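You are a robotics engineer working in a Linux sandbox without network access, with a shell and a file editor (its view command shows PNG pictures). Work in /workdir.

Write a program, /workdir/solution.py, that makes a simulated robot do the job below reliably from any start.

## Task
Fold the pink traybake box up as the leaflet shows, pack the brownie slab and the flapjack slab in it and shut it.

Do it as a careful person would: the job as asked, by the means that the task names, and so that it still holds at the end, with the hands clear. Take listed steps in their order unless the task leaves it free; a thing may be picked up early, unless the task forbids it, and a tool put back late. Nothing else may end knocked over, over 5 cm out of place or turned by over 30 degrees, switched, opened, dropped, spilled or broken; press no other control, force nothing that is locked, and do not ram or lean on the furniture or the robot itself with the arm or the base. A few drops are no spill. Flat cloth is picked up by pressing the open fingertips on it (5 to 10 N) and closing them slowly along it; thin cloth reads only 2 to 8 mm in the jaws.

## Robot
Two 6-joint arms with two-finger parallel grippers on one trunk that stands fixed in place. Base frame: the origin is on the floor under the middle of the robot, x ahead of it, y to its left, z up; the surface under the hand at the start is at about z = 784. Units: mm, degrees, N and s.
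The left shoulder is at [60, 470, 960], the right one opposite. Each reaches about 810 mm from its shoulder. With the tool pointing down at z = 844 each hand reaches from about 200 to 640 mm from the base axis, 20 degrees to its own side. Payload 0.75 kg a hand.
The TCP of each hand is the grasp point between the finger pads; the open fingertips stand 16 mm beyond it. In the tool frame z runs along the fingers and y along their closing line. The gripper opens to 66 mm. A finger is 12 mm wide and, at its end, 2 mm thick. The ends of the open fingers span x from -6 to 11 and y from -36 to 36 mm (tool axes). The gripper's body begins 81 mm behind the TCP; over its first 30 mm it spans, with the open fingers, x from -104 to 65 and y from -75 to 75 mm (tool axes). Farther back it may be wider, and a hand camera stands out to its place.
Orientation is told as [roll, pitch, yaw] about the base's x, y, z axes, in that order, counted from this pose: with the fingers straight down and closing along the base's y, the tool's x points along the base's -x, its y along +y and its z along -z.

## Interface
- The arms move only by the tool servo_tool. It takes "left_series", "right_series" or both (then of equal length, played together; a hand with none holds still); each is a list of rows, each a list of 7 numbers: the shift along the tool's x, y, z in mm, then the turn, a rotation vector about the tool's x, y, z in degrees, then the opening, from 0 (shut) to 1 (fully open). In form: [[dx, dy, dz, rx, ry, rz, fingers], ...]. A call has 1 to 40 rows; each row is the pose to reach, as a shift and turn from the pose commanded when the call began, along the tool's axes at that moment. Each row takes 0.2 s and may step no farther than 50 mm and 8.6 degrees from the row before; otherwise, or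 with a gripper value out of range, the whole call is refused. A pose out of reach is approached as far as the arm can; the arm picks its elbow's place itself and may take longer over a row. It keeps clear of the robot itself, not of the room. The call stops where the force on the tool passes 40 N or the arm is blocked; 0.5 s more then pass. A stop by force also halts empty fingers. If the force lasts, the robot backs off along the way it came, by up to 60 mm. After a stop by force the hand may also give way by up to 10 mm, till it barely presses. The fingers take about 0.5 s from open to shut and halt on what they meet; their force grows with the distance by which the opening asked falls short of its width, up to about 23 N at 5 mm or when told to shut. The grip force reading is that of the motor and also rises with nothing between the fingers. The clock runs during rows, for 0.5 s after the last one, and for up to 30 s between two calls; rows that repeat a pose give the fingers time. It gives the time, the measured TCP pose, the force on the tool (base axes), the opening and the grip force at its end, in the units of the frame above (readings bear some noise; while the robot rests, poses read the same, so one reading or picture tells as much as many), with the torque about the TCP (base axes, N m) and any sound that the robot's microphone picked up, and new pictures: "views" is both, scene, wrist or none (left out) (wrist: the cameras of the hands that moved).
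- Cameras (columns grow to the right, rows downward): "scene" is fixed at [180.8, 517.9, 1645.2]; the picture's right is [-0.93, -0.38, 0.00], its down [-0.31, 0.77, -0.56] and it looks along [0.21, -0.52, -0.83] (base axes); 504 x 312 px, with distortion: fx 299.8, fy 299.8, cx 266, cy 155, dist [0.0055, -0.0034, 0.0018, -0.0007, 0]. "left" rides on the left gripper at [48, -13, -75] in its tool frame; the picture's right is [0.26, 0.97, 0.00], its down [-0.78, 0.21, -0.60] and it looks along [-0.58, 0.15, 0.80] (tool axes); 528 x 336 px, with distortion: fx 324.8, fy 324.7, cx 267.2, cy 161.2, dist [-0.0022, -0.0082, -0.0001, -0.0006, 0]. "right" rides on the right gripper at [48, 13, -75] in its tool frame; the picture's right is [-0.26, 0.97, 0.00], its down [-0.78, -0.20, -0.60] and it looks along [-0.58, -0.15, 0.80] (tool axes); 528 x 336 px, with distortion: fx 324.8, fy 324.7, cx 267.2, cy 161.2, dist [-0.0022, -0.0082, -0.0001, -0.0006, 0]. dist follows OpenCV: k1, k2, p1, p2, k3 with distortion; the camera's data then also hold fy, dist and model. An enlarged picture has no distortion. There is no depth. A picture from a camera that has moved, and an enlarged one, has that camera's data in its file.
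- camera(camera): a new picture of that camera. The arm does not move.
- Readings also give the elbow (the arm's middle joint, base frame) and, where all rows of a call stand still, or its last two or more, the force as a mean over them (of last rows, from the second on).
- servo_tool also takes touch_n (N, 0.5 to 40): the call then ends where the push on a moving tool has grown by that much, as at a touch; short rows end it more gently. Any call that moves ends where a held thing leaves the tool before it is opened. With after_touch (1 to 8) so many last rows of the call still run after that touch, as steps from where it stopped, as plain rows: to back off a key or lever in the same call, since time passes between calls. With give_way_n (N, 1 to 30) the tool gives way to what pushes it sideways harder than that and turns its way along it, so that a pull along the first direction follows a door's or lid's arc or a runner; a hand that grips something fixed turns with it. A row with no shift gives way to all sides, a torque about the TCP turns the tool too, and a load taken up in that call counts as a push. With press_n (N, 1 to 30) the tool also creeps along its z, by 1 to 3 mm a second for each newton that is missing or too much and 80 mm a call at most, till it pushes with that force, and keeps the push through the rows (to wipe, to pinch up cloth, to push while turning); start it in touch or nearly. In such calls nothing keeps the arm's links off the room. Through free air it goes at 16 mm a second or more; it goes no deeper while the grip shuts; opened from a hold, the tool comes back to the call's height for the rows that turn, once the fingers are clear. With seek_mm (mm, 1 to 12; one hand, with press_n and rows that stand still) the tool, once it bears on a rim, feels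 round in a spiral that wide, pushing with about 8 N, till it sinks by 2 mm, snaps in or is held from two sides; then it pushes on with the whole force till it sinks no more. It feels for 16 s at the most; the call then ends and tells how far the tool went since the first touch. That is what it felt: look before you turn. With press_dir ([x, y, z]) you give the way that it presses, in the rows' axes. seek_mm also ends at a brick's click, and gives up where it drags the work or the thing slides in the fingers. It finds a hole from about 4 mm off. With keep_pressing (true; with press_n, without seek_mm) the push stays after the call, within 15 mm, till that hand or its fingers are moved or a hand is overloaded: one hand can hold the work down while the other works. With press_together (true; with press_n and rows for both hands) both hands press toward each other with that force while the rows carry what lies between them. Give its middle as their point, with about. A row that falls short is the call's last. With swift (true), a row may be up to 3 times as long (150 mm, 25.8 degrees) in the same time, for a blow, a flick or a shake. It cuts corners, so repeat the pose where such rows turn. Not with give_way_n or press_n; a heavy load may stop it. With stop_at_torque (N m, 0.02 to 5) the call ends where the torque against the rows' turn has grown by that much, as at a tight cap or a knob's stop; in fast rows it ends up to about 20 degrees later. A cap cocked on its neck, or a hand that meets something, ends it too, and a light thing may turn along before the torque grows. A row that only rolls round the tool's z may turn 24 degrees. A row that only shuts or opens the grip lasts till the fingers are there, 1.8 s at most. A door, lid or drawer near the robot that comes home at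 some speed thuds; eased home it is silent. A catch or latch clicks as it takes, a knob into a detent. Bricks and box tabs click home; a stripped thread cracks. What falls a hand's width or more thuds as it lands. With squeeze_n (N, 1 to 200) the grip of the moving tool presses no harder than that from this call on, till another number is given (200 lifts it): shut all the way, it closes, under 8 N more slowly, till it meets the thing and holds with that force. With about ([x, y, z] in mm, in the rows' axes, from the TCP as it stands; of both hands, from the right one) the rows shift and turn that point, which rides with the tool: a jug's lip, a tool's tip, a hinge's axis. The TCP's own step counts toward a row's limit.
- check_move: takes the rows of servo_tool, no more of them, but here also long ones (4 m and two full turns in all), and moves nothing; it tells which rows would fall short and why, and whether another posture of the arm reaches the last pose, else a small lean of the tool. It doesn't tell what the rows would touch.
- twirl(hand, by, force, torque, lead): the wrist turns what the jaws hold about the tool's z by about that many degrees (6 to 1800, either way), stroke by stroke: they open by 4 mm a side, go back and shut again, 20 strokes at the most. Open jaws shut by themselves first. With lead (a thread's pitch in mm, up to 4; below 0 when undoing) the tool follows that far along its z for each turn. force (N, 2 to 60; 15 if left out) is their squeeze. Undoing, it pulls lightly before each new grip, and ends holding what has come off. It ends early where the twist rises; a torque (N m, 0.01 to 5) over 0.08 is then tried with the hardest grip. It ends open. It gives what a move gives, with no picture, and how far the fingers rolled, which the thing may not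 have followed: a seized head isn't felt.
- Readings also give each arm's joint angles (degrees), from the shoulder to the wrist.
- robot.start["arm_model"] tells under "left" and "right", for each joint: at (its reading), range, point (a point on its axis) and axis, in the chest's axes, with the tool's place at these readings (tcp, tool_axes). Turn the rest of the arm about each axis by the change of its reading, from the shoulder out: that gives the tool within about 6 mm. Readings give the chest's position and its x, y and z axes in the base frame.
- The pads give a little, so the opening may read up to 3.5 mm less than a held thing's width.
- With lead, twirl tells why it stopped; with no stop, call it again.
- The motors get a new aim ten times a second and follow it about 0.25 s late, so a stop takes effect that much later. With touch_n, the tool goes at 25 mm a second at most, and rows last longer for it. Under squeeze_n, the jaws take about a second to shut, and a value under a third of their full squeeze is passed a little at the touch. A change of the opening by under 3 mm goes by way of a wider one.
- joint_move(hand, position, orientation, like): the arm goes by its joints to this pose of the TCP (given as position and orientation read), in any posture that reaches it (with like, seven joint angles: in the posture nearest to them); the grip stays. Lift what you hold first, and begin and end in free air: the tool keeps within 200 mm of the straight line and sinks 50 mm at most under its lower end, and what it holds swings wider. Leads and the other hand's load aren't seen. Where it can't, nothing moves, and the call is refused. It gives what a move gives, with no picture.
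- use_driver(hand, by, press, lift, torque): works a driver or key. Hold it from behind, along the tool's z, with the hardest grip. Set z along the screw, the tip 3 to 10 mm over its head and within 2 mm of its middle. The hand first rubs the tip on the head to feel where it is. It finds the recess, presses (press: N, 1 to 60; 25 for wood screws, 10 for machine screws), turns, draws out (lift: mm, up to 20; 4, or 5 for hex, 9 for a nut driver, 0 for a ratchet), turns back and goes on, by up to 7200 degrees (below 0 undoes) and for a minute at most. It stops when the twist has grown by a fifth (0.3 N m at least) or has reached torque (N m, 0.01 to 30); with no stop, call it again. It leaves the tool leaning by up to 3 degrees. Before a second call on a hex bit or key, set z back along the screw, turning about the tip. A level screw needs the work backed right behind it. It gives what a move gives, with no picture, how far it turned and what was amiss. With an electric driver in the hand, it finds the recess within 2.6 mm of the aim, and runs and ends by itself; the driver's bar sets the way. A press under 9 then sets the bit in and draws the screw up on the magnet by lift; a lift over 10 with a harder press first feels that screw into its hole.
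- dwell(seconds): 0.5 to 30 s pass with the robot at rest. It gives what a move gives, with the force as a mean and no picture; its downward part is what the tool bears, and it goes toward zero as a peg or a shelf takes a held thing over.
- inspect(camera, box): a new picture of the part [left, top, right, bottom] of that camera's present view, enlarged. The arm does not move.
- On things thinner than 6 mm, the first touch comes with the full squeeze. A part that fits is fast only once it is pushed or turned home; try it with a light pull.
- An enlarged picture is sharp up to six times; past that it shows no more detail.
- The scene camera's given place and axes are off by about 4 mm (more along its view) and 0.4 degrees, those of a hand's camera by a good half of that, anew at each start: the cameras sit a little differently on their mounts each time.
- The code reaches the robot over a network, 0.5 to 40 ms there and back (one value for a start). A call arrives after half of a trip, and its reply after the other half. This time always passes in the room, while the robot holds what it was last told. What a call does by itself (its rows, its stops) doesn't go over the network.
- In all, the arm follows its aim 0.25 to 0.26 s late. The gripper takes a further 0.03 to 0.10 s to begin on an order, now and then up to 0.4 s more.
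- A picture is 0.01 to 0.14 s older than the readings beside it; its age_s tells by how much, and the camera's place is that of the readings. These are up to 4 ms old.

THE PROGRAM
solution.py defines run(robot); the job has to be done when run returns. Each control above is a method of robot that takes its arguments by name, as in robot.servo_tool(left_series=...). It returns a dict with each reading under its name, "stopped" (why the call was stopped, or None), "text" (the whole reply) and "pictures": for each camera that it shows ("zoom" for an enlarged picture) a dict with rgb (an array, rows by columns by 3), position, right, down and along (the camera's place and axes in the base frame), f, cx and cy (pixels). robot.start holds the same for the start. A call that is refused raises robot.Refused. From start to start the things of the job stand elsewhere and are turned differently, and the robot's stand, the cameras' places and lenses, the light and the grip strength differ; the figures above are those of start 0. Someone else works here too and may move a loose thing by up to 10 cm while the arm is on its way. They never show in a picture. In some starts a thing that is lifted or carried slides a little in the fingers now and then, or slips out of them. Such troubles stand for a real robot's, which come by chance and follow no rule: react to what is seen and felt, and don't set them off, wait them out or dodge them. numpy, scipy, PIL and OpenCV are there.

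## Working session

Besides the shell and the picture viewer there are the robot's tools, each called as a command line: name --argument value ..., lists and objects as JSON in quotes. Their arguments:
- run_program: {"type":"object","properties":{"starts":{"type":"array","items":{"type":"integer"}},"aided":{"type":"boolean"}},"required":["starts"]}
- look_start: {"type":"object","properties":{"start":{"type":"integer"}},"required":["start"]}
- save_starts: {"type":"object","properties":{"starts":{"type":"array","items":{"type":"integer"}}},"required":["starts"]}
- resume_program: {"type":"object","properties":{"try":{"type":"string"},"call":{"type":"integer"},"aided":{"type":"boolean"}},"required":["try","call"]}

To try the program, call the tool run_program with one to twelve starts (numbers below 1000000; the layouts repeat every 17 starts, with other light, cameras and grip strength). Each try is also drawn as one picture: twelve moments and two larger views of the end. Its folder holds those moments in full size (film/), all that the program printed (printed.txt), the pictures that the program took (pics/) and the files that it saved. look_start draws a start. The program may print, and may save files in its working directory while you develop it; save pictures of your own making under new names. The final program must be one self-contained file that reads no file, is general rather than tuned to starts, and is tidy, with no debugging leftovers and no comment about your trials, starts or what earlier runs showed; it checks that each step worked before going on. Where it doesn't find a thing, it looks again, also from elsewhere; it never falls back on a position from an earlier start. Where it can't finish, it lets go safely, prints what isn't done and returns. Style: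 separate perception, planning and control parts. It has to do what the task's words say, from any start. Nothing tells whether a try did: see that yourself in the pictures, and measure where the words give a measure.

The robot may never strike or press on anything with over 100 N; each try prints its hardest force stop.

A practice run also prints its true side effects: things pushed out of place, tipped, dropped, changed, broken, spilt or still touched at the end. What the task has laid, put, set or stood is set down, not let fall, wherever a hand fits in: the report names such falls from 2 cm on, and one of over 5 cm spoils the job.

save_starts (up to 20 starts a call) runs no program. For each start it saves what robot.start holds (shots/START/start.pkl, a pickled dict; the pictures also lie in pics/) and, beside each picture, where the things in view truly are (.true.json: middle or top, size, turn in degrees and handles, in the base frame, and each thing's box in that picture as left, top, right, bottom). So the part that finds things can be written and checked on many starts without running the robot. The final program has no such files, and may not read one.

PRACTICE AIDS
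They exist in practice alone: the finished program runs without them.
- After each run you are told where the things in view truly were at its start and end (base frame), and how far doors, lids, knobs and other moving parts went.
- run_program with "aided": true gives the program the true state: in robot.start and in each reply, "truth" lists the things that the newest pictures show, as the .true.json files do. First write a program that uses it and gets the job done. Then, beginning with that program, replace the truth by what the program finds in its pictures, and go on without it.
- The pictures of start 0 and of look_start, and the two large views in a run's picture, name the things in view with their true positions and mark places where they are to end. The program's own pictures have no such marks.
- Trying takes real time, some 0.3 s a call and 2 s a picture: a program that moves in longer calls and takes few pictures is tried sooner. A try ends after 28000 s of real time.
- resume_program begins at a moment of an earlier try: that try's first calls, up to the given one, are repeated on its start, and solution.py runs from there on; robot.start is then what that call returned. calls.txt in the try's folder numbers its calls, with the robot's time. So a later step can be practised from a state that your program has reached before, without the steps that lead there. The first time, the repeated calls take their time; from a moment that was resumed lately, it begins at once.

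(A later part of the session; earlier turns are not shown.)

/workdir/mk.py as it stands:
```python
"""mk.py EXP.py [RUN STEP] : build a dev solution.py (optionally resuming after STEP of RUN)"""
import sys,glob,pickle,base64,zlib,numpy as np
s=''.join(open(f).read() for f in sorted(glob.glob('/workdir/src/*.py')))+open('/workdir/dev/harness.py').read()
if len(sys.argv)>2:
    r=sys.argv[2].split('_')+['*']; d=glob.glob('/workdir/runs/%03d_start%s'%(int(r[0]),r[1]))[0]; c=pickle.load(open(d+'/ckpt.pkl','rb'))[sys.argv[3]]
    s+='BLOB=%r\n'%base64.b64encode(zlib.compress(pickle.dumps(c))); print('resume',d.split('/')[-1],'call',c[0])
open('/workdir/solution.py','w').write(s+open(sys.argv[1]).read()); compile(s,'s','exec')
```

```bash
cd /workdir && sed -n 1,330p src/e_job.py
```

```text
class Worker:
    """Looks at the box, and moves the hands about it in its frame."""

    HOLD = 18.0  # force with which a hand holds the box down

    def __init__(self, robot):
        self.rig = Rig(robot)
        self.eyes = Eyes(self.rig)
        self.frame, self.angles = Frame.on_table(0, 0, 0), dict.fromkeys(CREASES, 0.0)
        self.found, self.fixed = False, {}

    def ensure(self, goal, done, act, enough=None, tries=3):
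        """Acts till a goal is reached. After the last try, `enough` tells whether the job can go on all the same."""
        for attempt in range(tries):
            if done():
                return
            try:
                act(attempt)
            except Trouble as trouble:
                print(f"Trouble while trying to {goal}: {trouble}")
                self.back_off()
                if self.found:
                    self.look_again([name for name in CREASES if name in goal or abs(self.angles[name]) > 5])
        if not (enough or done)():
            raise Failure(f"couldn't {goal}")

    # ---- looking ----

    def sees(self, *changed, guesses=({},)):
        """Tries to find where the box is now, and how far the creases that have been worked on are folded."""
        boxes = [Box(self.frame, {**self.angles, **guess}) for guess in guesses]
        free = [name for name in changed if name not in self.fixed]
        result = follow_likeliest(boxes, self.eyes.all_showing(boxes[0]), free)
        if result:
            self.frame, self.angles = result.box.frame, {**result.box.angles, **self.fixed}
        return bool(result)

    def look(self, *changed, guesses=({},)):
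        if not self.sees(*changed, guesses=guesses):
            raise Trouble("the box doesn't look as it should")

    def look_again(self, changed):
        for y in (40, 150, -50):
            self.hover("left", vantage(y, 250))
            if self.sees(*changed):
                return
        raise Failure("lost sight of the box")

    def look_around(self, find):
        """What `find` makes of the scene camera's picture or, failing that, of pictures taken from elsewhere."""
        table = table_grid(100.0)[1:-1, 1:-1].reshape(-1, 3)
        found = find(self.eyes.scene(table))
        for x, y in product((300, 440), (-170, -40, -300, 90)):
            if found:
                break
            self.make_way("right", self.frame.into((x, y, 0))[1])
            self.hover("right", Pose(vec(x, y, TABLE_Z + 230), facing(180, 14)).placed(self.frame.inverse()))
            found = find(self.eyes.hand("right")) or find(self.eyes.scene(table))
        return found

    # ---- moving ----

    def pose(self, hand):
        return self.rig.arms[hand].pose.placed(self.frame.inverse())

    def move(self, hand, *path, **options):
        self.rig.move(**{hand: [pose.placed(self.frame) for pose in path]}, **options)

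    def move_both(self, left, right, **options):
        self.rig.move(*[[pose.placed(self.frame) for pose in path] for path in (left, right)], **options)

    def rise(self, hand, y_to=None):
        """Takes a hand straight up, high enough to pass over the box."""
        if self.rig.arms[hand].width > self.pose(hand).gap + 3:
            self.rig.release(hand, 20)
        pose = self.pose(hand).pressing(0)
        clear = above(pose, clear_height(self.angles, pose.p[1], pose.p[1] if y_to is None else y_to))
        if clear.p[2] > pose.p[2] + 3:
            clear = within_reach(hand, clear.placed(self.frame)).placed(self.frame.inverse())
            self.move(hand, pose, pose.toward(clear, 0.1), clear)

    def hover(self, hand, pose):
        """Takes a hand over the box to a pose, or to right above it if it is low."""
        self.rise(hand, pose.p[1])
        clear = above(pose, clear_height(self.angles, self.pose(hand).p[1], pose.p[1]))
        self.rig.swing(**{hand: pose.at_height(max(pose.p[2], clear.p[2])).placed(self.frame)})

    def approach(self, hand, pose):
        """Hovers over a pose, and makes sure that the box is still where it was."""
        self.hover(hand, pose)
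        before = self.frame
        self.look()
        if off_place(self.frame, before) > 1.5:
            raise Trouble("the box has been moved")

    def make_way(self, hand, y):
        """Takes the other hand aside if it is near where this one is to go."""
        if (self.pose(OTHER[hand]).p[1] - y) * MIRROR[hand] < 150:
            self.hover(OTHER[hand], vantage(y + 170 * MIRROR[hand]))

    def park(self, *hands):
        for hand in hands:
            if np.linalg.norm(self.rig.arms[hand].pose.p - parked(hand).p) > 30:
                self.hover(hand, parked(hand).placed(self.frame.inverse()))

    def back_off(self):
        """Lets go, draws both hands back along their fingers and parks them."""
        for hand, step in product(HANDS, (self.draw_back, self.park)):
            try:
                step(hand)
            except Trouble as trouble:
                print(f"Trouble while taking the {hand} hand away: {trouble}")

    def draw_back(self, hand):
        if self.pose(hand).p[2] < 200:
            self.rig.release(hand, 12)
            pose = self.rig.arms[hand].pose.pressing(0).shifted(z=4)
            self.rig.move(**{hand: [pose, within_reach(hand, pose.shifted(*(-50 * pose.R[:, 2])))]})

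    def holds(self, hand, pose):
        now = self.pose(hand)
        return now.force[2] < -3 and np.linalg.norm(now.p - pose.p) < 15

    def hold(self, hand, pose, force=HOLD):
        """Holds the box down with shut fingertips."""
        if not self.holds(hand, pose):
            self.make_way(hand, pose.p[1])
            self.approach(hand, pose.opened(OPEN))
            shut = self.pose(hand).opened(0)
            self.move(hand, shut, shut, shut, pose.shifted(z=14), pose.shifted(z=5), pose, pose.pressing(force))

    def grip_wall(self):
        """The right hand holds the box by its locked front wall."""
        if not self.holds("right", WALL_GRIP):
            self.make_way("right", WALL_GRIP.p[1] + 40)
            self.approach("right", WALL_GRIP.opened(30))
            self.move("right", WALL_GRIP.opened(30).at_height(70), WALL_GRIP.opened(30))
            self.move("right", WALL_GRIP, WALL_GRIP, WALL_GRIP.pressing(5))
            if not 5 < self.rig.arms["right"].width < 14:
                raise Trouble("the front wall isn't in the jaws")

    def stroke(self, hand, stroke, seconds):
        """Folds a panel, holds it so for the crease to set, and lets it come back."""
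        self.hover(hand, stroke.entry[0])
        if len(stroke.entry) > 1:
            self.move(hand, stroke.entry[0].shifted(z=22), stroke.entry[0].shifted(z=10))
            self.rig.settle(hand)
            self.move(hand, *stroke.entry, *stroke.path[:2], step=4)
            self.move(hand, *stroke.path[2:], step=15)
        else:
            self.move(hand, *stroke.entry, *stroke.path, step=15)
        self.rig.wait(seconds)
        self.move(hand, *stroke.back)


class Job(Worker):
    """The steps of the job, each with its check."""

    DRAG = 12.0  # force with which fingertips bear on the box to drag it
    GENTLE = 3.5  # squeeze that holds a slab without denting it

    def __init__(self, robot):
        super().__init__(robot)
        self.views, self.blanks, self.slabs = [], [], {}
        self.place = None

    @property
    def locked(self):
        return "inner wall" in self.fixed

    # ---- finding the blank, and calibrating on it ----

    def survey(self):
        for hand in HANDS:
            self.rig.jump(hand, parked(hand))
        self.ensure("calibrate the arms", lambda: self.agreeing_views() >= 5, self.study_blank)
        picture = self.eyes.scene(table_grid(100.0)[1:-1, 1:6].reshape(-1, 3))
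        self.slabs = {name: slab for name in SLABS if (slab := find_slab(picture, name))}

    def square_up(self):
        self.bring_to(work_place((185, 215), 201, self.slabs.values()))
        self.ensure("calibrate the arms", lambda: self.agreeing_views() >= 11, self.study_blank)

    def agreeing_views(self):
        return min(sum(view.hand == hand for view in self.views) for hand in HANDS)

    def find_blank(self):
        blank = self.look_around(lambda picture: find_blank([picture]))
        if not blank:
            raise Failure("couldn't find the flat box")
        self.frame, self.found = blank.frame, True
        return Box(self.frame, dict.fromkeys(CREASES, 0.0))

    def study_blank(self, _):
        """Both hands view the blank from several sides. That calibrates the arms, and then the scene camera."""
        self.park(*HANDS)
        blank, views = self.find_blank(), list(self.views)
        for hand, arm in self.rig.arms.items():
            self.park(OTHER[hand])
            used = [arm.joints] + [view.joints for view in views if view.hand == hand]
            for pose in viewpoints(arm.model, blank.frame, 8, used):
                with suppress(Trouble):
                    self.rig.swing(**{hand: pose})
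                    views.append(View(hand, arm.joints, self.eyes.hand(hand, (10, 3)), len(self.blanks)))
        self.park(*HANDS)
        if off_place(self.find_blank().frame, blank.frame) > 0.4:
            raise Trouble("the box has been moved")
        models = {hand: arm.model for hand, arm in self.rig.arms.items()}
        models, self.blanks, self.views = calibrate(views, self.blanks + [blank], models)
        for hand, arm in self.rig.arms.items():
            arm.model = models[hand]
            arm.restart(arm.pose.gap)
        self.frame = self.blanks[-1].frame
        picture = self.eyes.scene(self.frame.out(box_corners({})))
        picture.frame, picture.doubt = self.eyes.given_scene_frame, (6, 0.4)
        if locate_camera(picture, self.blanks[-1], 36) is not None:
            self.eyes.cameras["scene"].frame = picture.frame

    # ---- moving the box to where both hands reach it ----

    def bring_to(self, place, slack=1.0):
        self.place = place
        self.ensure("bring the box within reach", lambda: off_place(self.frame, place) < slack, self.drag,
                    enough=lambda: off_place(self.frame, place) < 3, tries=3)

    def keep_in_place(self):
        self.bring_to(self.place, 2.2)

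    def drag(self, _):
        if self.locked and ease("right", WALL_GRIP.placed(self.frame)) > 3:
            self.grip_wall()
            paths = {"right": [self.pose("right").placed(frame) for frame in glide(self.frame, self.place, 6)]}
        else:
            spots = {"left": (0, 170), "right": (0, -120)}
            if self.angles["front wall"] > 15 or drag_path("right", spots["right"], [self.frame])[0].R[2, 2] > -cos(56):
                spots = {"left": (0, 170 if self.locked else 20)}
                self.park("right")
            for hand, spot in spots.items():
                self.hold(hand, drag_path(hand, spot, [self.frame])[0].placed(self.frame.inverse()), self.DRAG)
            frames = glide(self.frame, self.place, 6)
            paths = {hand: [pose.pressing(self.DRAG) for pose in drag_path(hand, self.pose(hand).p[:2], frames)] for hand in spots}
        for hand, path in paths.items():
            pull = TABLE_FRICTION * -path[0].force[2] * units(path[-1].p - path[0].p)
            paths[hand] = [pose._replace(force=pose.force + pull) for pose in path] + path[-1:]
        self.rig.move(**paths, step=12, spin=3)
        self.frame = self.place
        self.look()

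    # ---- folding ----

    def pinch(self, name, attempt):
        """Starts the crease of a flat panel, so that its edge stays off the table."""
        plan, press = Pinch(name), (22, 19, 24)[attempt]
        down = plan.pose()
        self.keep_in_place()
        self.park("right")
        self.approach("left", down)
        self.move("left", down.shifted(z=18), down.shifted(z=10))
        self.rig.settle("left")
        self.move("left", down.shifted(z=3), down, *[down.pressing(press * t) for t in (0.5, 0.7, 0.85, 1)], step=5)
        self.move("left", *[pose.pressing(press) for pose in plan.closing()], squeeze_n=9)
        self.move("left", *[pose.pressing(press) for pose in plan.rolling(self.rig.arms["left"].width)])
        self.rig.wait(3)
        loose = self.pose("left").opened(min(self.rig.arms["left"].width + 6, OPEN))
        self.move("left", loose.pressing(press - 6), loose.pressing(0))
        self.move("left", *[loose.pressing(0).shifted(z=z) for z in (4, 16)], down.shifted(z=70), squeeze_n=200)
        self.angles[name] = 11.0
        self.look(name)

    def start_crease(self, name):
        self.ensure(f"lift the {name} off the table", lambda: slope(name, self.angles) > 4.5,
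                    lambda attempt: self.pinch(name, attempt), enough=lambda: True)

    def fold(self, name, plan, hold, to, seconds, good):
        """Folds a panel so far beyond its place that it springs back to there."""
        def act(attempt):
            if name in EDGES:
                self.start_crease(name)
            self.keep_in_place()
            self.hold("right", hold)
            self.stroke("left", plan(name, self.angles, to + 4 * attempt), seconds + 4 * attempt)
            self.angles[name] = rest_angle(to - 6)
            self.check_crease(name)

        self.ensure(f"fold the {name}", lambda: self.angles[name] > good, act, enough=lambda: self.angles[name] > good - 12)

    def check_crease(self, name):
        if name in EDGES:
            ears = [ear for ear in CREASES if PANELS[ear].parent == name]
            self.angles.update(dict.fromkeys(ears, -17.0))  # overfolding a side bends its ears back
            self.rise("left")
            self.look(name, *ears)
        else:
            self.hover("left", vantage(0.7 * PANELS[name].hinge[1] + 20))
            self.look(PANELS[name].parent, name)

    def start_creases(self):
        for name in ("near side", "far side", "inner wall"):
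            self.start_crease(name)

    def fold_sides(self):
        for side in SIDES:
            self.fold(f"{side} side", side_fold, HOLD_BASE, 151, 12, good=86)

    def fold_ears(self):
        for side in ("far", "near"):
            self.fold(f"{side} back ear", ear_fold, HOLD_BASE, 162, 9, good=83)
        for side in SIDES:
            self.fold(f"{side} front ear", ear_fold, HOLD_FRONT_WALL[side], 160, 8, good=76)

    def right_sides(self):
        names = ("far side", "near side")

        def act(_):
            self.keep_in_place()
            self.hold("right", HOLD_FRONT_WALL["far"])
            for name in names:
                self.stroke("left", side_nudge(name), 0.5)
                self.angles[name] = 89.0
            self.hover("left", vantage(0))
            self.look(*names)

        self.angles.update({name: min(self.angles[name], 85) for name in names})
        self.ensure("set the sides upright", lambda: min(map(self.angles.get, names)) > 86, act,
                    enough=lambda: min(map(self.angles.get, names)) > 78, tries=2)

    def raise_front(self):
        def act(_):
```

```bash
cd /workdir && sed -n 331,600p src/e_job.py; cat dev/harness.py
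```

```text
            self.start_crease("inner wall")
            self.keep_in_place()
            self.hold("left", HOLD_TRAY)
            self.stroke("right", front_raise(self.angles), 8)
            self.angles.update(zip(FRONT, (50, 1, 12)))
            self.look(*FRONT)

        self.ensure("raise the front wall", lambda: self.angles["front wall"] > 35, act)

    def lock_front(self):
        self.bring_to(work_place((70, 115), 112, self.slabs.values()))
        self.ensure("lock the inner wall's tabs", lambda: self.locked, self.lock_tabs, tries=4)

    def lock_tabs(self, attempt):
        self.keep_in_place()
        if self.angles["front wall"] < 83:
            self.roll_front()
        else:
            self.park("right")
        self.press_tabs_home()
        self.make_way("right", -50)
        self.hover("right", vantage(-90))
        self.look(*FRONT, guesses=(SPRUNG_OPEN, LOCKED))
        if self.angles["front wall"] >= 83 and (self.rig.clicks >= 2 or attempt):
            self.fixed = LOCKED
            self.angles.update(LOCKED)

    def roll_front(self):
        """The right hand rolls the inner wall over the ears and holds it there, with its tabs over their slots."""
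        self.hold("left", HOLD_BACK_WALL)
        start, *path = front_roll(self.angles)
        self.hover("right", start.shifted(y=-25))
        self.move("right", start.shifted(y=-20), start)
        self.rig.settle("right")
        self.move("right", *path, wall_squeeze(-2, 22).shifted(y=4), step=10)
        self.angles.update(SPRUNG_OPEN)
        self.rig.clicks = 0
        for _ in range(4):
            self.move("right", wall_squeeze(-4, 12), wall_squeeze(-14), wall_squeeze(-14), wall_squeeze(-2))
            if self.rig.arms["right"].width < 10.3:
                self.move("right", wall_squeeze(-2, self.rig.arms["right"].width + 0.4)._replace(force=vec(0, 2, -6)))
                return
            self.move("right", *[wall_squeeze(0, 17)] * 2)
        raise Trouble("the inner wall doesn't come close to the front wall")

    def press_tabs_home(self):
        """The left hand presses the inner wall down till its tabs click."""
        aside = WALL_PRESS.shifted(y=70, z=40)
        self.hover("left", aside)
        self.move("left", aside, WALL_PRESS.shifted(z=14))
        self.rig.settle("left")
        for spot in (WALL_PRESS.shifted(y=y) for y in (0, 4, -4)):
            self.move("left", self.pose("left").pressing(0).at_height(spot.p[2] + 12), spot.shifted(z=12), spot.shifted(z=6),
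                      *[spot.pressing(newtons) for newtons in (0, 7, 14, 18, 21, 23, 25)])
            if self.rig.clicks >= 2:
                break
        self.move("right", *[self.pose("right").pressing(0).opened(OPEN)] * 2)
        self.rig.wait(2)
        self.move("left", spot, spot.shifted(z=12), aside)

    # ---- packing ----

    def pack(self):
        for name, farthest in zip(SLABS, (115, 85)):
            waiting = [slab for other, slab in self.slabs.items() if not self.packed(other)]
            self.place = work_place((70, farthest), 112, waiting)
            self.ensure(f"pack the {name}", lambda: self.packed(name), lambda _: self.pack_slab(name), tries=6)

    def packed(self, name):
        return name in self.slabs and in_berth(name, self.frame.inverse().times(self.slabs[name]))

    def sight_slab(self, name, expected):
        """Where the right hand's camera shows a lying slab; it should be near where it is expected."""
        picture = self.eyes.hand("right")
        slab = fit_slab(picture, name, expected, 0.45) or find_slab(picture, name)
        if not slab:
            raise Trouble(f"the {name} isn't where it was")
        height = TABLE_Z + CARD * in_tray(self.frame, slab)
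        return Frame(vec(*slab.p[:2], height), about_z(expected.yaw + wrap(slab.yaw - expected.yaw, 180)))

    def sight_from_above(self, name, expected, grip):
        self.hover("right", sighting(grip).placed(self.frame.inverse().times(expected)))
        return self.sight_slab(name, expected)

    def pack_slab(self, name):
        self.slabs.pop(name, None)
        self.bring_to(self.place, 1.4)
        self.make_way("right", 50)
        slab = self.look_around(lambda picture: find_slab(picture, name))
        if not slab:
            raise Trouble(f"the {name} isn't to be seen")
        for _ in range(3):
            carry = slab_carry(slab, self.frame.times(BERTH[name]))
            to_box = carry.margin > 4 or in_tray(self.frame, slab)
            if not to_box:
                carry = slab_fetch(slab, self.frame, self.slabs.values())
            slab = self.sight_from_above(name, carry.frames[0], carry.grip)
            if off_place(slab, carry.frames[0]) < 1.5:
                grip = self.pick_up(name, slab, carry.grip)
                self.set_down(name, grip, None if to_box else carry.frames[-1])
                return

    def pick_up(self, name, slab, grip):
        """Takes a slab in the right hand; gives the hand's pose in the slab's frame."""
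        wide, gap = grip.opened(SLAB[0] + 8 if in_tray(self.frame, slab) else OPEN), SLAB[0] - 13
        self.rig.move(right=[wide.shifted(z=z).placed(slab) for z in (40, 26)])
        self.rig.settle("right")
        seen = self.sight_slab(name, slab)
        if off_place(seen, slab) > 1.5:
            raise Trouble(f"the {name} has been moved")
        self.rig.move(right=[wide.shifted(z=z).placed(seen) for z in (22, 0)], step=12)
        self.rig.grasp("right", gap, self.GENTLE)
        self.check_grip(name)
        return Pose(seen.into(self.rig.arms["right"].tips.p) * (0, 1, 1), grip.R, gap)

    def check_grip(self, name):
        arm = self.rig.arms["right"]
        self.rig.carrying = arm.pose.gap + 3 < arm.width < SLAB[0] + 4
        if not self.rig.carrying:
            raise Trouble(f"the {name} isn't in the jaws")

    def held_at(self, grip):
        return self.rig.arms["right"].tips.times(Frame(grip.p, grip.R).inverse())

    def set_down(self, name, grip, place):
        """Takes the held slab to a place on the table or, with none given, to its berth; failing that, back."""
        start = self.held_at(grip)
        self.look()
        place = place or self.frame.times(BERTH[name])
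        for goal in (place, place, Frame(start.p, about_z(start.yaw))):
            try:
                self.carry(name, grip, goal)
                break
            except Trouble as trouble:
                print(f"Trouble while carrying the {name}: {trouble}")
                self.rig.wait(1.5)
                self.check_grip(name)
        self.rig.release("right", SLAB[0] + 5 - self.rig.arms["right"].width)
        self.slabs[name] = self.sight_from_above(name, goal, grip)
        self.look()

    def carry(self, name, grip, place):
        """Carries the held slab, no higher than need be, looks whether it has slid in the jaws, and lowers it."""
        frames = slab_way(self.held_at(grip), place, self.frame)
        self.rig.move(right=[grip.placed(frame) for frame in frames])
        self.rig.settle("right")
        self.check_grip(name)
        held = self.held_at(grip)
        seen = fit_slab(self.eyes.hand("right"), name, held, 0.3)
        if seen and abs(slid := held.into(seen.p)[1]) > 3:
            grip = grip.shifted(y=-slid)
        self.rig.move(right=[grip.shifted(z=z).placed(place) for z in (frames[-1].p[2] - place.p[2], 24)], step=15)
        self.rig.settle("right")
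        self.rig.move(right=[grip.pressing(2.5).placed(place)], step=8)

    # ---- shutting ----

    def fold_lid_panels(self):
        self.bring_to(Frame.on_table(405, -35, 0))
        for name in ("near wing", "far wing", "flap"):
            self.start_crease(name)
        for side in SIDES:
            self.fold(f"{side} wing", wing_fold, HOLD_LID, 160, 10, good=87)
        self.fold("flap", flap_fold, HOLD_LID, 110, 8, good=52)

    def raise_back(self):
        ears = [f"{side} back ear" for side in SIDES]

        def act(attempt):
            self.keep_in_place()
            self.grip_wall()
            if self.angles["back wall"] < 15:
                self.hover("left", vantage(110))
                self.look(*ears)
                for name in ears:
                    if self.angles[name] < 83 or attempt:
                        self.stroke("left", ear_nudge(name), 0.5)
            if slope("lid", self.angles) < 4:
                self.lift_lid()
            self.stroke("left", back_raise(self.angles), 10)
            self.angles.update(zip(BACK, (42, 9)))
            self.look(*BACK)

        self.ensure("raise the back wall and lid", lambda: self.angles["back wall"] > 33, act)

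    def lift_lid(self):
        """Lifts the lid by its flap, so that its edge stays off the table."""
        path = flap_lift(self.angles)
        start = path[0].opened(40)
        self.hover("left", start.shifted(*(-40 * start.R[:, 2])))
        self.move("left", start.shifted(*(-40 * start.R[:, 2])), start, step=15)
        self.move("left", path[0], path[0])
        self.move("left", *path, step=15)
        self.rig.wait(3)
        self.move("left", *[path[-1].opened(OPEN)] * 3)
        self.angles["lid"] = 8.0
        self.look(*BACK)

    def is_shut(self):
        return slope("lid", self.angles) > 173 and self.angles["back wall"] > 80 and self.angles["flap"] > 40

    def shut(self):
        def act(_):
            self.keep_in_place()
            self.lower_lid()
            self.tuck_flap()
            self.press_lid()

        self.ensure("shut the lid", self.is_shut, act)

    def lower_lid(self):
        brace = front_brace()
        self.rise("right")
        self.rig.swing(right=brace.shifted(y=-25, z=35).placed(self.frame))
        self.move("right", brace.shifted(y=-8))
        start = {"back wall": np.clip(self.angles["back wall"] - 4, 38, 86), "lid": self.angles["lid"]}
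        stages = blend(start, {"back wall": 90, "lid": max(20, start["lid"])}, {"lid": 60}, step=8)
        path = [lid_hold(stage["lid"], stage["back wall"]) for stage in stages]
        self.hover("left", path[0].shifted(y=150, z=100))
        self.move("left", path[0].shifted(y=130, z=100), path[0].shifted(y=60, z=25), path[0])
        self.rig.settle(*HANDS)
        self.move_both(path, [front_brace(max(0, -pose.force[1] - 1)) for pose in path], step=8)
        self.move("right", brace.shifted(y=-12))
        self.angles.update(stages[-1])
        self.sees("lid", "flap")

    def tuck_flap(self):
        lid, flap = slope("lid", self.angles) - 90, self.angles["flap"]
        start = flap_tuck(lid, flap - 22, 0)
        self.move("right", front_brace().shifted(y=-35), start.shifted(y=-40), start)
        self.rig.settle("right")
        steps = np.linspace(0, 1, 7)
        self.move_both([lid_hold(60, brace=3.5 * t) for t in steps],
                       [flap_tuck(lid + t * (62 - lid), flap + t * (110 - flap), 4.5 * t) for t in steps], step=5)
        self.move_both([lid_hold(a, brace=3.5) for a in (65, 70, 75)], [flap_tuck(a, 110, 4.5) for a in (65, 70, 75)], step=5)
        self.move_both([lid_hold(76)] * 2, [flap_tuck(75, 100, 0), flap_tuck(75, 100, 0).shifted(y=-25, z=12)], step=8)

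    def press_lid(self):
        self.move("left", *[lid_hold(a) for a in (80, 85, 90)], lid_hold(90).pressing(6), step=5)
        self.rig.wait(8)
        self.move("left", lid_hold(90).pressing(0), lid_hold(90).pressing(0).shifted(y=6, z=15), step=4)
        self.angles.update(dict.fromkeys(BACK, 90.0))
        self.move("left", self.pose("left").shifted(y=90, z=130))
        self.park("right")
        self.hover("left", vantage(0, 250))
        self.rig.wait(5)
        self.look(*BACK)


def run(robot):
    job = Job(robot)
    stages = [
        ("the box isn't folded up", (job.survey, job.square_up, job.start_creases, job.fold_sides, job.fold_ears,
                                     job.right_sides, job.raise_front, job.lock_front)),
        ("the slabs aren't both packed", (job.pack,)),
        ("the lid isn't shut", (job.fold_lid_panels, job.raise_back, job.shut)),
    ]
    try:
        while stages:
            for step in stages[0][1]:
                step()
            del stages[0]
        print("The box is folded, packed and shut.")
    except (Failure, Trouble) as failure:
        print(f"Not done ({failure}): {', '.join(undone for undone, _ in stages)}.")
    finally:
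        job.back_off()


# ---------------- dev harness ----------------
from scipy.optimize import least_squares
import pickle, base64, zlib, sys, traceback
np.set_printoptions(precision=1, suppress=True, linewidth=200)
LOG = []; CKPT = {}
def freeze(x):
    if isinstance(x, Proxy): return ('@robot',)
    if isinstance(x, tuple) and hasattr(x, '_fields'): return ('@nt', type(x).__name__, [freeze(v) for v in x])
    if isinstance(x, dict): return {k: freeze(v) for k, v in x.items() if k not in ('pictures', 'truth')}
    if isinstance(x, list): return [freeze(v) for v in x]
    if type(x).__name__ in globals() and hasattr(x, '__dict__'): return ('@ob', type(x).__name__, freeze(x.__dict__))
    return x
def thaw(x, robot):
    if isinstance(x, tuple) and x and isinstance(x[0], str):
        if x[0] == '@robot': return robot
        if x[0] == '@nt': return globals()[x[1]](*[thaw(v, robot) for v in x[2]])
        if x[0] == '@ob':
            o = object.__new__(globals()[x[1]]); o.__dict__.update(thaw(x[2], robot)); return o
    if isinstance(x, dict): return {k: thaw(v, robot) for k, v in x.items()}
    if isinstance(x, list): return [thaw(v, robot) for v in x]
    return x
def tname(n): return n.replace('pink traybake box ', '').replace('pink traybake box', 'base').replace('left', 'near').replace('right', 'far').replace('lid ', '')
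def short(n): return ''.join(w[0] for w in n.split()).upper() if n not in ('flap', 'front wall') else n[:2].upper()
CENTRE = {'base': (0, 0), 'near front ear': (-111, -102.7), 'far front ear': (111, -102.7), 'near back ear': (-111, 102.6), 'far back ear': (111, 102.6), 'inner wall': (0, -171.8), 'wall top': (0, -139.1), 'front wall': (0, -106.2), 'near side': (-111.1, 0), 'far side': (111.1, 0), 'near wing': (-99.4, 210.7), 'far wing': (99.4, 210.7), 'back wall': (0, 106.2), 'lid': (0, 207.3), 'flap': (0, 303.5)}
def true_state(truth, old):
    T = {tname(t['name']): t for t in truth}
    ang = {n: T[n]['now'] if n in T and 'now' in T[n] else old.get(n, 0.) for n in PANELS if n != 'base'}
    F = panel_frames(ang); ns = [n for n in CENTRE if n in T]
    if len(ns) < 3: return None, ang, T
    a = np.array([complex(*F[n].out([*CENTRE[n], 1.4])[:2]) for n in ns]); b = np.array([complex(*T[n]['centre'][:2]) for n in ns])
    r = np.sum((b - b.mean()) * np.conj(a - a.mean())); r /= abs(r); c = b.mean() - r * a.mean()
    x = [c.real, c.imag, np.degrees(np.angle(r))]
    miss = [n for n in ang if n not in T and any(PANELS[m].parent == n or PANELS.get(PANELS[m].parent or 'base').parent == n for m in ns)]
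    if miss:
        def res(v):
            F = panel_frames({**ang, **dict(zip(miss, v[3:]))}); B = Frame.on_table(*v[:3])
            return np.r_[np.concatenate([B.out(F[n].out([*CENTRE[n], 1.4])) - T[n]['centre'] for n in ns]), 0.01 * (v[3:] - [ang[n] for n in miss])]
        x = least_squares(res, x + [ang[n] for n in miss]).x; ang.update(zip(miss, x[3:]))
    return Frame.on_table(*x[:3]), ang, T
def pose_text(f): return '(%.0f %.0f %.1f)' % (*f.p[:2], f.yaw)
class Proxy:
    def __init__(s, robot, n): s._r = robot; s.n = n; s.start = robot.start; s.Refused = robot.Refused; s.job = None; s.tag = ''; s.truth = {}
    def __getattr__(s, name):
        def call(**kw):
            r = getattr(s._r, name)(**kw); s.n += 1
            if name not in ('camera', 'inspect'): s.truth = {}
            s.truth.update({t['name']: t for t in r.get('truth') or [] if r.get('pictures')})
            LOG.append({'n': s.n, 'tag': s.tag, 'call': name, 'kw': kw, 'r': dict(r), 'at': where()})
            if r.get('heard'): print('  SOUND', s.n, r['heard'])
            if r.get('stopped') or 'out of reach' in r.get('text', ''): print('  STOP', s.n, where(), [l[:110] for l in r['text'].split('\n') if 'reach' in l or 'stopped' in l])
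            return r
        return call
def where(): return '/'.join([f.name for f in traceback.extract_stack() if f.name in vars(Job) or f.name in ('stroke', 'hold', 'grip_wall', 'hover', 'rise', 'back_off', 'settle')][-3:])
def truth_now(job):
    tr = list(job.rig.robot.truth.values())
    if not tr: return None, None, {}
    box, ang, T = true_state(tr, job.__dict__.setdefault('true_angles', {})); job.true_angles = ang
    return box and job.__dict__.get('gauge', Frame(np.zeros(3), np.eye(3))).times(box), ang, T
def peek(job):
    old = dict(job.__dict__.get('true_angles', {})); job.eyes.scene(job.frame.out(box_corners(job.angles))); box, ang, T = truth_now(job)
    if box: print('  %d peek %s %s' % (job.rig.robot.n, pose_text(box), ' '.join('%s=%.0f' % (short(n), a) for n, a in ang.items() if abs(a - old.get(n, 0)) > 1)))
_follow = follow; _likeliest = follow_likeliest; JOB = []
def follow_likeliest(boxes, pictures, changed):
    frames = [p.frame for p in pictures]; r = _likeliest(boxes, pictures, changed); box = boxes[-1]
    if not JOB or 'find_blank' in where(): return r
    job = JOB[0]; old = dict(job.__dict__.get('true_angles', {})); tb, ang, T = truth_now(job); n = job.rig.robot.n
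    LOG[-1]['look'] = freeze(dict(box=box, boxes=boxes, frames=frames, changed=changed, true=(tb and Box(tb, ang)), got=r and r.box))
    if not r: print('  %d LOST' % n); return Fit(Box(tb, {c: ang[c] if c in T else box.angles[c] for c in CREASES}), 0, 0, 0) if USE_TRUTH and tb else r
    f, a = r.box; sd = dict(zip(CREASES, np.sqrt(np.diag(r.covariance))[3:])); o = ''
    if tb:
        e = np.r_[(f.p - tb.p)[:2], wrap(f.yaw - tb.yaw)]
        if np.abs(e * (1, 1, 2)).max() > 2.5: o += ' ERR%s' % e
        for c in CREASES:
            if c in changed[-1:] or abs(ang[c] - old.get(c, 0)) > 3 or (abs(a[c] - ang[c]) > 5 and c not in job.fixed and c in T and (c in changed or abs(a[c] - box.angles[c]) > 2)):
                o += ' %s=%.0f%s' % (short(c), ang[c], '' if c in T else '?') + ('(%+.0f~%.0f)' % (a[c] - ang[c], sd[c]) if abs(a[c] - ang[c]) > 2.5 and c not in job.fixed else '')
    else: o += ''.join(' %s=%.0f~%.0f' % (short(c), a[c], sd[c]) for c in CREASES if c in changed or abs(a[c] - box.angles[c]) > 4)
    if r.matched.sum() < 0.65 * r.shown.sum(): o += ' poor%d/%d' % (r.matched.sum(), r.shown.sum())
    if off_place(f, job.__dict__.get('told', Frame.on_table(0, 0, 0))) > 0.5: o = ' ' + pose_text(f) + o; job.told = f
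    if o: print('  %d %s%s' % (n, where().split('/')[-1][:8], o))
    if USE_TRUTH and tb: r = r._replace(box=Box(f if np.abs(e * (1, 1, 2)).max() < 4 else tb, {c: ang[c] if c in T and abs(ang[c] - a[c]) > 4 else a[c] for c in CREASES}))
    return r
_calibrate = calibrate
def calibrate(views, blanks, models):
    m, b, v = _calibrate(views, blanks, models)
    if JOB:
        job = JOB[0]; job.__dict__.pop('gauge', None); tb = truth_now(job)[0]
        if tb: job.gauge = b[-1].frame.times(tb.inverse())
        print('  cal %d+%d/%d' % (*[sum(x.hand == h for x in v) for h in HANDS], len(views)), pose_text(b[-1].frame), tb and np.r_[(b[-1].frame.p - tb.p)[:2], b[-1].frame.yaw - tb.yaw])
        LOG[-1]['cal'] = freeze(dict(models=m, blanks=b))
    return m, b, v
_fit_slab = fit_slab
def fit_slab(picture, name, slab, least=0.4):
    f = _fit_slab(picture, name, slab, least)
    if JOB:
        job = JOB[0]; t = job.rig.robot.truth.get(name + ' slab'); LOG[-1]['slab'] = freeze(dict(frame=picture.frame, name=name, slab=slab, got=f))
        o = 'none' if not f else pose_text(job.frame.inverse().times(f))
        if t and f:
            g = job.gauge.times(Frame(np.array(t['centre']) - 9 * EZ, about_z(t['yaw'] - 90))); e = np.r_[f.p - g.p, wrap(f.yaw - g.yaw, 180)]
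            if np.abs(e).max() > 2.5 or t.get('tilt', 0) > 3: o += ' ERR%s tilt %s' % (e, t.get('tilt'))
            elif 'set_down' not in where(): return f
        print('  %d %s %s %s' % (job.rig.robot.n, where().split('/')[-1][:8], name[0], o))
    return f
_move = Rig.move
TRACE = []
def noisy_move(rig, left=None, right=None, **k):
    n = max(len(left or []), len(right or [])); job = JOB[0]
    if n > 1 and not DRY and where().split('/')[-1] in TRACE and 'swing' not in {f.name for f in traceback.extract_stack()}:
        for i in range(n):
            _move(rig, left and [left[min(i, len(left) - 1)]], right and [right[min(i, len(right) - 1)]], **k)
            for h, p in zip(HANDS, (left, right)):
                a = rig.arms[h]
                if p: print('  %s%s e%s' % (h[0], job.frame.into(a.tips.p).round().astype(int), ((a.tips.p - a.pose.p) @ job.frame.R).round().astype(int)), end='')
            peek(job)
        return
    _move(rig, left, right, **k)
    if DRY: return
    LOG[-1]['arms'] = {h: dict(p=job.frame.into(a.tips.p), e=(a.tips.p - a.pose.p) @ job.frame.R, F=a.pose.force @ job.frame.R, w=a.width) for (h, a), p in zip(rig.arms.items(), (left, right)) if p}
    for h, a in LOG[-1]['arms'].items():
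        if np.abs(a['e']).max() > VERBOSE and a['p'][2] < 140: print('  %d %s %s %s err %s w%.0f' % (rig.robot.n, where().split('/')[-1][:8], h[0], a['p'].round().astype(int), a['e'].round().astype(int), a['w']))
Rig.move = noisy_move
USE_TRUTH = False; DRY = False; VERBOSE = 12; BLOB = None
ALL = 'survey square_up start_creases fold_sides fold_ears right_sides raise_front lock_front pack fold_lid_panels raise_back shut back_off'.split(); STEPS = ALL
def run(robot):
    so = sys.stdout
    if not DRY: sys.stdout = open('out.txt', 'w', 1)
    try:
        if BLOB:
            n, st = pickle.loads(zlib.decompress(base64.b64decode(BLOB))); rb = Proxy(robot, n); job = thaw(st, rb); job.eyes.rig = job.rig
            if 'fixed' not in job.__dict__: job.fixed = LOCKED if job.__dict__.pop('locked') else {}; job.angles.update(job.fixed)
        else:
            rb = Proxy(robot, 0); job = Job(rb)
        JOB[:] = [job]
        for step in STEPS:
            name = step if isinstance(step, str) else step.__name__; rb.tag = name
            print('==', name, rb.n, 't%.0f' % job.rig.reply['clock'])
            getattr(job, step)() if isinstance(step, str) else step(job)
            if not DRY: v = job.views; job.views = []; CKPT[name] = (rb.n, freeze(job)); job.views = v
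        print('== end', rb.n, 't%.0f' % job.rig.reply['clock'])
    except Exception as e:
        print('EXC', repr(e), [(f.name, f.lineno) for f in traceback.extract_tb(e.__traceback__)][1:])
        if not DRY: peek(job)
    finally:
        if not DRY: pickle.dump(LOG, open('log.pkl', 'wb')); pickle.dump(CKPT, open('ckpt.pkl', 'wb')); sys.stdout.close(); sys.stdout = so
```

```bash
cd /workdir && python3 dry.py 3 2>&1 | tail -5; python3 mk.py dev/x1.py && mkdir -p keep/r65 && cp src/*.py keep/r65/ && df -h /workdir | tail -1 && du -sh runs
```

```text
   lock_front/lock_tabs/press_tabs_home hands=14
   lock_tabs/press_tabs_home/settle hands=14
   lock_front/lock_tabs/press_tabs_home hands=14 l:FFE=3
   lock_front/lock_tabs/press_tabs_home l:FFE=3 hands=14
== end 332 t58
/dev/vda        252G  7.4G   74G  10% /
5.4G	runs
```

run_program --starts '[100,101,102,103,104,105,106,107,108,109,110,111]' --aided true

```text
start 100: the program ran to its end; ended at 1161 s after 592 calls; force stops 0; side effects: none; picture: runs/065_start100/film.png
truly, at the start (base frame, mm): pink traybake box middle [439.0, 98.0, 785.0], turned -8.0 degrees; brownie slab middle [360.0, -165.0, 793.0], turned 13.0 degrees; pink traybake box inside top [439.0, 100.0, 787.0], turned -8.0 degrees; flapjack slab middle [609.0, -148.0, 793.0], turned -152.0 degrees; pink traybake box left side middle [329.0, 113.0, 785.0], turned to -0.0 degrees (shut 90.0, open 0.0); pink traybake box left back ear middle [343.0, 215.0, 785.0], turned to 0.0 degrees (shut 90.0, open 0.0); pink traybake box left front ear middle [315.0, 11.0, 785.0], turned to -0.0 degrees (shut 90.0, open 0.0); pink traybake box back wall middle [453.0, 203.0, 785.0], turned to -0.0 degrees (shut 90.0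, open 0.0); pink traybake box front wall middle [424.0, -7.0, 785.0], turned to -0.0 degrees (shut 90.0, open 0.0); pink traybake box wall top middle [420.0, -40.0, 785.0], turned to -0.0 degrees (shut 90.0, open 0.0); pink traybake box left lid wing middle [369.0, 320.0, 785.0], turned to 0.0 degrees (shut 90.0, open 0.0); pink traybake box inner wall middle [415.0, -72.0, 785.0], turned to -0.0 degrees (shut 90.0, open 0.0); pink traybake box lid middle [467.0, 303.0, 785.0], turned to 0.0 degrees (shut 90.0, open 0.0); pink traybake box right side middle [549.0, 83.0, 785.0], turned to -0.0 degrees (shut 90.0, open 0.0); pink traybake box right back ear middle [563.0, 185.0, 785.0], turned to 0.0 degrees (shut 90.0, open 0.0); pink traybake box right front ear middle [535.0, -19.0, 785.0], turned to -0.0 degrees (shut 90.0, open 0.0)
truly, at the end (base frame, mm): pink traybake box middle [405.0, -39.0, 785.0], turned 0.0 degrees; pink traybake box wall top middle [405.0, -112.0, 844.0], turned to 86.4 degrees (shut 90.0, open 0.0); pink traybake box left front ear middle [352.0, -112.0, 815.0], turned to 89.6 degrees (shut 90.0, open 0.0); pink traybake box front wall middle [405.0, -116.0, 815.0], turned to 89.5 degrees (shut 90.0, open 0.0); pink traybake box inner wall middle [405.0, -109.0, 815.0], turned to 92.9 degrees (shut 90.0, open 0.0); pink traybake box lid flap middle [405.0, -104.0, 818.0], turned to 87.1 degrees (shut 90.0, open 0.0); pink traybake box left back ear middle [353.0, 35.0, 815.0], turned to 89.5 degrees (shut 90.0, open 0.0); pink traybake box back wall middle [405.0, 39.0, 815.0], turned to 87.9 degrees (shut 90.0, open 0.0); pink traybake box lid middle [405.0, -32.0, 843.0], turned to 92.7 degrees (shut 90.0, open 0.0); pink traybake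 box left side middle [323.0, -39.0, 815.0], turned to 89.4 degrees (shut 90.0, open 0.0); pink traybake box left lid wing middle [329.0, -35.0, 821.0], turned to 92.8 degrees (shut 90.0, open 0.0)
truly, parts that move: pink traybake box left side turns from 90 (shut) to 0 (open) degrees: -0 at the start, -0 to 147.3 on the way, 89.4 at the end; pink traybake box left back ear turns from 90 (shut) to 0 (open) degrees: 0 at the start, -28.9 to 146.8 on the way, 89.5 at the end; pink traybake box left front ear turns from 90 (shut) to 0 (open) degrees: -0 at the start, -29 to 147.7 on the way, 89.6 at the end; pink traybake box back wall turns from 90 (shut) to 0 (open) degrees: -0 at the start, -1.5 to 90.4 on the way, 87.9 at the end; pink traybake box front wall turns from 90 (shut) to 0 (open) degrees: -0 at the start, -0.3 to 90.5 on the way, 89.5 at the end; pink traybake box wall top turns from 90 (shut) to 0 (open) degrees: -0 at the start, -0 to 90.9 on the way, 86.4 at the end; pink traybake box left lid wing turns from 90 (shut) to 0 (open) degrees: 0 at the start, 0 to 156.7 on the way, 92.8 at the end; pink traybake box inner wall turns from 90 (shut) to 0 (open) degrees: -0 at the start, -0 to 121 on the way, 92.9 at the end

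start 101: the program ran to its end; ended at 1185 s after 616 calls; force stops 0; side effects: none; picture: runs/065_start101/film.png
truly, at the start (base frame, mm): pink traybake box middle [464.0, 130.0, 785.0], turned 36.0 degrees; brownie slab middle [349.0, -106.0, 793.0], turned -64.0 degrees; pink traybake box inside top [463.0, 131.0, 787.0], turned 36.0 degrees; flapjack slab middle [648.0, -100.0, 793.0], turned 64.0 degrees; pink traybake box back wall middle [401.0, 216.0, 785.0], turned to -0.0 degrees (shut 90.0, open 0.0); pink traybake box left back ear middle [314.0, 148.0, 785.0], turned to 0.0 degrees (shut 90.0, open 0.0); pink traybake box lid middle [342.0, 297.0, 785.0], turned to -0.0 degrees (shut 90.0, open 0.0); pink traybake box left side middle [374.0, 64.0, 785.0], turned to -0.0 degrees (shut 90.0, open 0.0); pink traybake box left lid wing middle [259.0, 242.0, 785.0], turned to 0.0 degrees (shut 90.0, open 0.0); pink traybake box right back ear middle [493.0, 278.0, 785.0], turned to 0.0 degrees (shut 90.0, open 0.0); pink traybake box right lid wing middle [420.0, 359.0, 785.0], turned to 0.0 degrees (shut 90.0, open 0.0); pink traybake box right side middle [554.0, 195.0, 785.0], turned to -0.0 degrees (shut 90.0, open 0.0); pink traybake box lid flap middle [285.0, 375.0, 785.0], turned to 0.0 degrees (shut 90.0, open 0.0); pink traybake box left front ear middle [435.0, -18.0, 785.0], turned to -0.0 degrees (shut 90.0, open 0.0); pink traybake box front wall middle [526.0, 44.0, 785.0], turned to -0.0 degrees (shut 90.0, open 0.0); pink traybake box wall top middle [546.0, 17.0, 785.0], turned to -0.0 degrees (shut 90.0, open 0.0)
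truly, at the end (base frame, mm): pink traybake box middle [407.0, -36.0, 785.0], turned 0.0 degrees; pink traybake box wall top middle [407.0, -109.0, 844.0], turned to 91.7 degrees (shut 90.0, open 0.0); pink traybake box front wall middle [407.0, -113.0, 815.0], turned to 89.5 degrees (shut 90.0, open 0.0); pink traybake box inner wall middle [407.0, -106.0, 815.0], turned to 87.6 degrees (shut 90.0, open 0.0); pink traybake box lid flap middle [407.0, -101.0, 813.0], turned to 85.2 degrees (shut 90.0, open 0.0); bundled apron middle [468.0, 802.0, 844.0], turned -82.0 degrees; pink traybake box lid middle [407.0, -29.0, 841.0], turned to 94.6 degrees (shut 90.0, open 0.0); pink traybake box left side middle [326.0, -36.0, 815.0], turned to 90.0 degrees (shut 90.0, open 0.0); pink traybake box left lid wing middle [332.0, -32.0, 818.0], turned to 94.9 degrees (shut 90.0, open 0.0); pink traybake box left back ear middle [355.0, 37.0, 815.0], turned to 89.5 degrees (shut 90.0, open 0.0); pink traybake box back wall middle [407.0, 42.0, 815.0], turned to 88.0 degrees (shut 90.0, open 0.0)
truly, parts that move: pink traybake box back wall turns from 90 (shut) to 0 (open) degrees: -0 at the start, -0.5 to 90.4 on the way, 88 at the end; pink traybake box left back ear turns from 90 (shut) to 0 (open) degrees: 0 at the start, -56.4 to 146 on the way, 89.5 at the end; pink traybake box lid turns from 90 (shut) to 0 (open) degrees: -0 at the start, -2.6 to 94.6 on the way, 94.6 at the end; pink traybake box left side turns from 90 (shut) to 0 (open) degrees: -0 at the start, -0 to 154.2 on the way, 90 at the end; pink traybake box left lid wing turns from 90 (shut) to 0 (open) degrees: 0 at the start, 0 to 160 on the way, 94.9 at the end; pink traybake box right back ear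 turns from 90 (shut) to 0 (open) degrees: 0 at the start, -27.9 to 145.3 on the way, 89.5 at the end; pink traybake box right lid wing turns from 90 (shut) to 0 (open) degrees: 0 at the start, 0 to 157 on the way, 92.8 at the end; pink traybake box right side turns from 90 (shut) to 0 (open) degrees: -0 at the start, -0 to 146.8 on the way, 89.7 at the end

start 102: the program ran to its end; ended at 1123 s after 575 calls; force stops 0; side effects: none; picture: runs/065_start102/film.png
truly, at the start (base frame, mm): pink traybake box middle [486.0, 55.0, 785.0], turned 19.0 degrees; brownie slab middle [382.0, -227.0, 793.0], turned 172.0 degrees; pink traybake box inside top [486.0, 57.0, 787.0], turned 19.0 degrees; flapjack slab middle [531.0, -239.0, 793.0], turned -131.0 degrees; pink traybake box left back ear middle [348.0, 115.0, 785.0], turned to 0.0 degrees (shut 90.0, open 0.0); pink traybake box left lid wing middle [323.0, 221.0, 785.0], turned to 0.0 degrees (shut 90.0, open 0.0); pink traybake box left side middle [381.0, 18.0, 785.0], turned to -0.0 degrees (shut 90.0, open 0.0); pink traybake box back wall middle [451.0, 155.0, 785.0], turned to -0.0 degrees (shut 90.0, open 0.0); pink traybake box left front ear middle [416.0, -78.0, 785.0], turned to -0.0 degrees (shut 90.0, open 0.0); pink traybake box lid middle [418.0, 251.0, 785.0], turned to 0.0 degrees (shut 90.0, open 0.0); pink traybake box inner wall middle [543.0, -107.0, 785.0], turned to -0.0 degrees (shut 90.0, open 0.0); pink traybake box wall top middle [532.0, -76.0, 785.0], turned to -0.0 degrees (shut 90.0, open 0.0); pink traybake box front wall middle [522.0, -45.0, 785.0], turned to -0.0 degrees (shut 90.0, open 0.0); pink traybake box lid flap middle [386.0, 342.0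, 785.0], turned to 0.0 degrees (shut 90.0, open 0.0); pink traybake box right back ear middle [557.0, 189.0, 785.0], turned to 0.0 degrees (shut 90.0, open 0.0); pink traybake box right lid wing middle [510.0, 287.0, 785.0], turned to 0.0 degrees (shut 90.0, open 0.0)
truly, at the end (base frame, mm): pink traybake box middle [413.0, -29.0, 785.0], turned 0.0 degrees; bundled apron middle [468.0, 702.0, 844.0], turned -82.0 degrees; pink traybake box wall top middle [413.0, -103.0, 844.0], turned to 91.3 degrees (shut 90.0, open 0.0); pink traybake box front wall middle [413.0, -106.0, 815.0], turned to 89.5 degrees (shut 90.0, open 0.0); pink traybake box inner wall middle [413.0, -99.0, 815.0], turned to 88.0 degrees (shut 90.0, open 0.0); pink traybake box lid flap middle [413.0, -94.0, 813.0], turned to 85.5 degrees (shut 90.0, open 0.0); pink traybake box left back ear middle [362.0, 45.0, 815.0], turned to 89.5 degrees (shut 90.0, open 0.0); pink traybake box back wall middle [414.0, 48.0, 815.0], turned to 88.0 degrees (shut 90.0, open 0.0); pink traybake box lid middle [413.0, -22.0, 841.0], turned to 94.3 degrees (shut 90.0, open 0.0)
truly, parts that move: pink traybake box left back ear turns from 90 (shut) to 0 (open) degrees: 0 at the start, -27.9 to 146.5 on the way, 89.5 at the end; pink traybake box left lid wing turns from 90 (shut) to 0 (open) degrees: 0 at the start, 0 to 158.4 on the way, 93.9 at the end; pink traybake box left side turns from 90 (shut) to 0 (open) degrees: -0 at the start, -0 to 147 on the way, 89.7 at the end; pink traybake box back wall turns from 90 (shut) to 0 (open) degrees: -0 at the start, -0.4 to 90.4 on the way, 88 at the end; pink traybake box left front ear turns from 90 (shut) to 0 (open) degrees: -0 at the start, -27.9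 to 146.4 on the way, 89.6 at the end; pink traybake box lid turns from 90 (shut) to 0 (open) degrees: 0 at the start, -2.6 to 94.3 on the way, 94.3 at the end; pink traybake box inner wall turns from 90 (shut) to 0 (open) degrees: -0 at the start, -0 to 108.8 on the way, 88 at the end; pink traybake box wall top turns from 90 (shut) to 0 (open) degrees: -0 at the start, -0 to 97.6 on the way, 91.3 at the end

start 103: the program ran to its end; ended at 1124 s after 591 calls; force stops 0; side effects: none; picture: runs/065_start103/film.png
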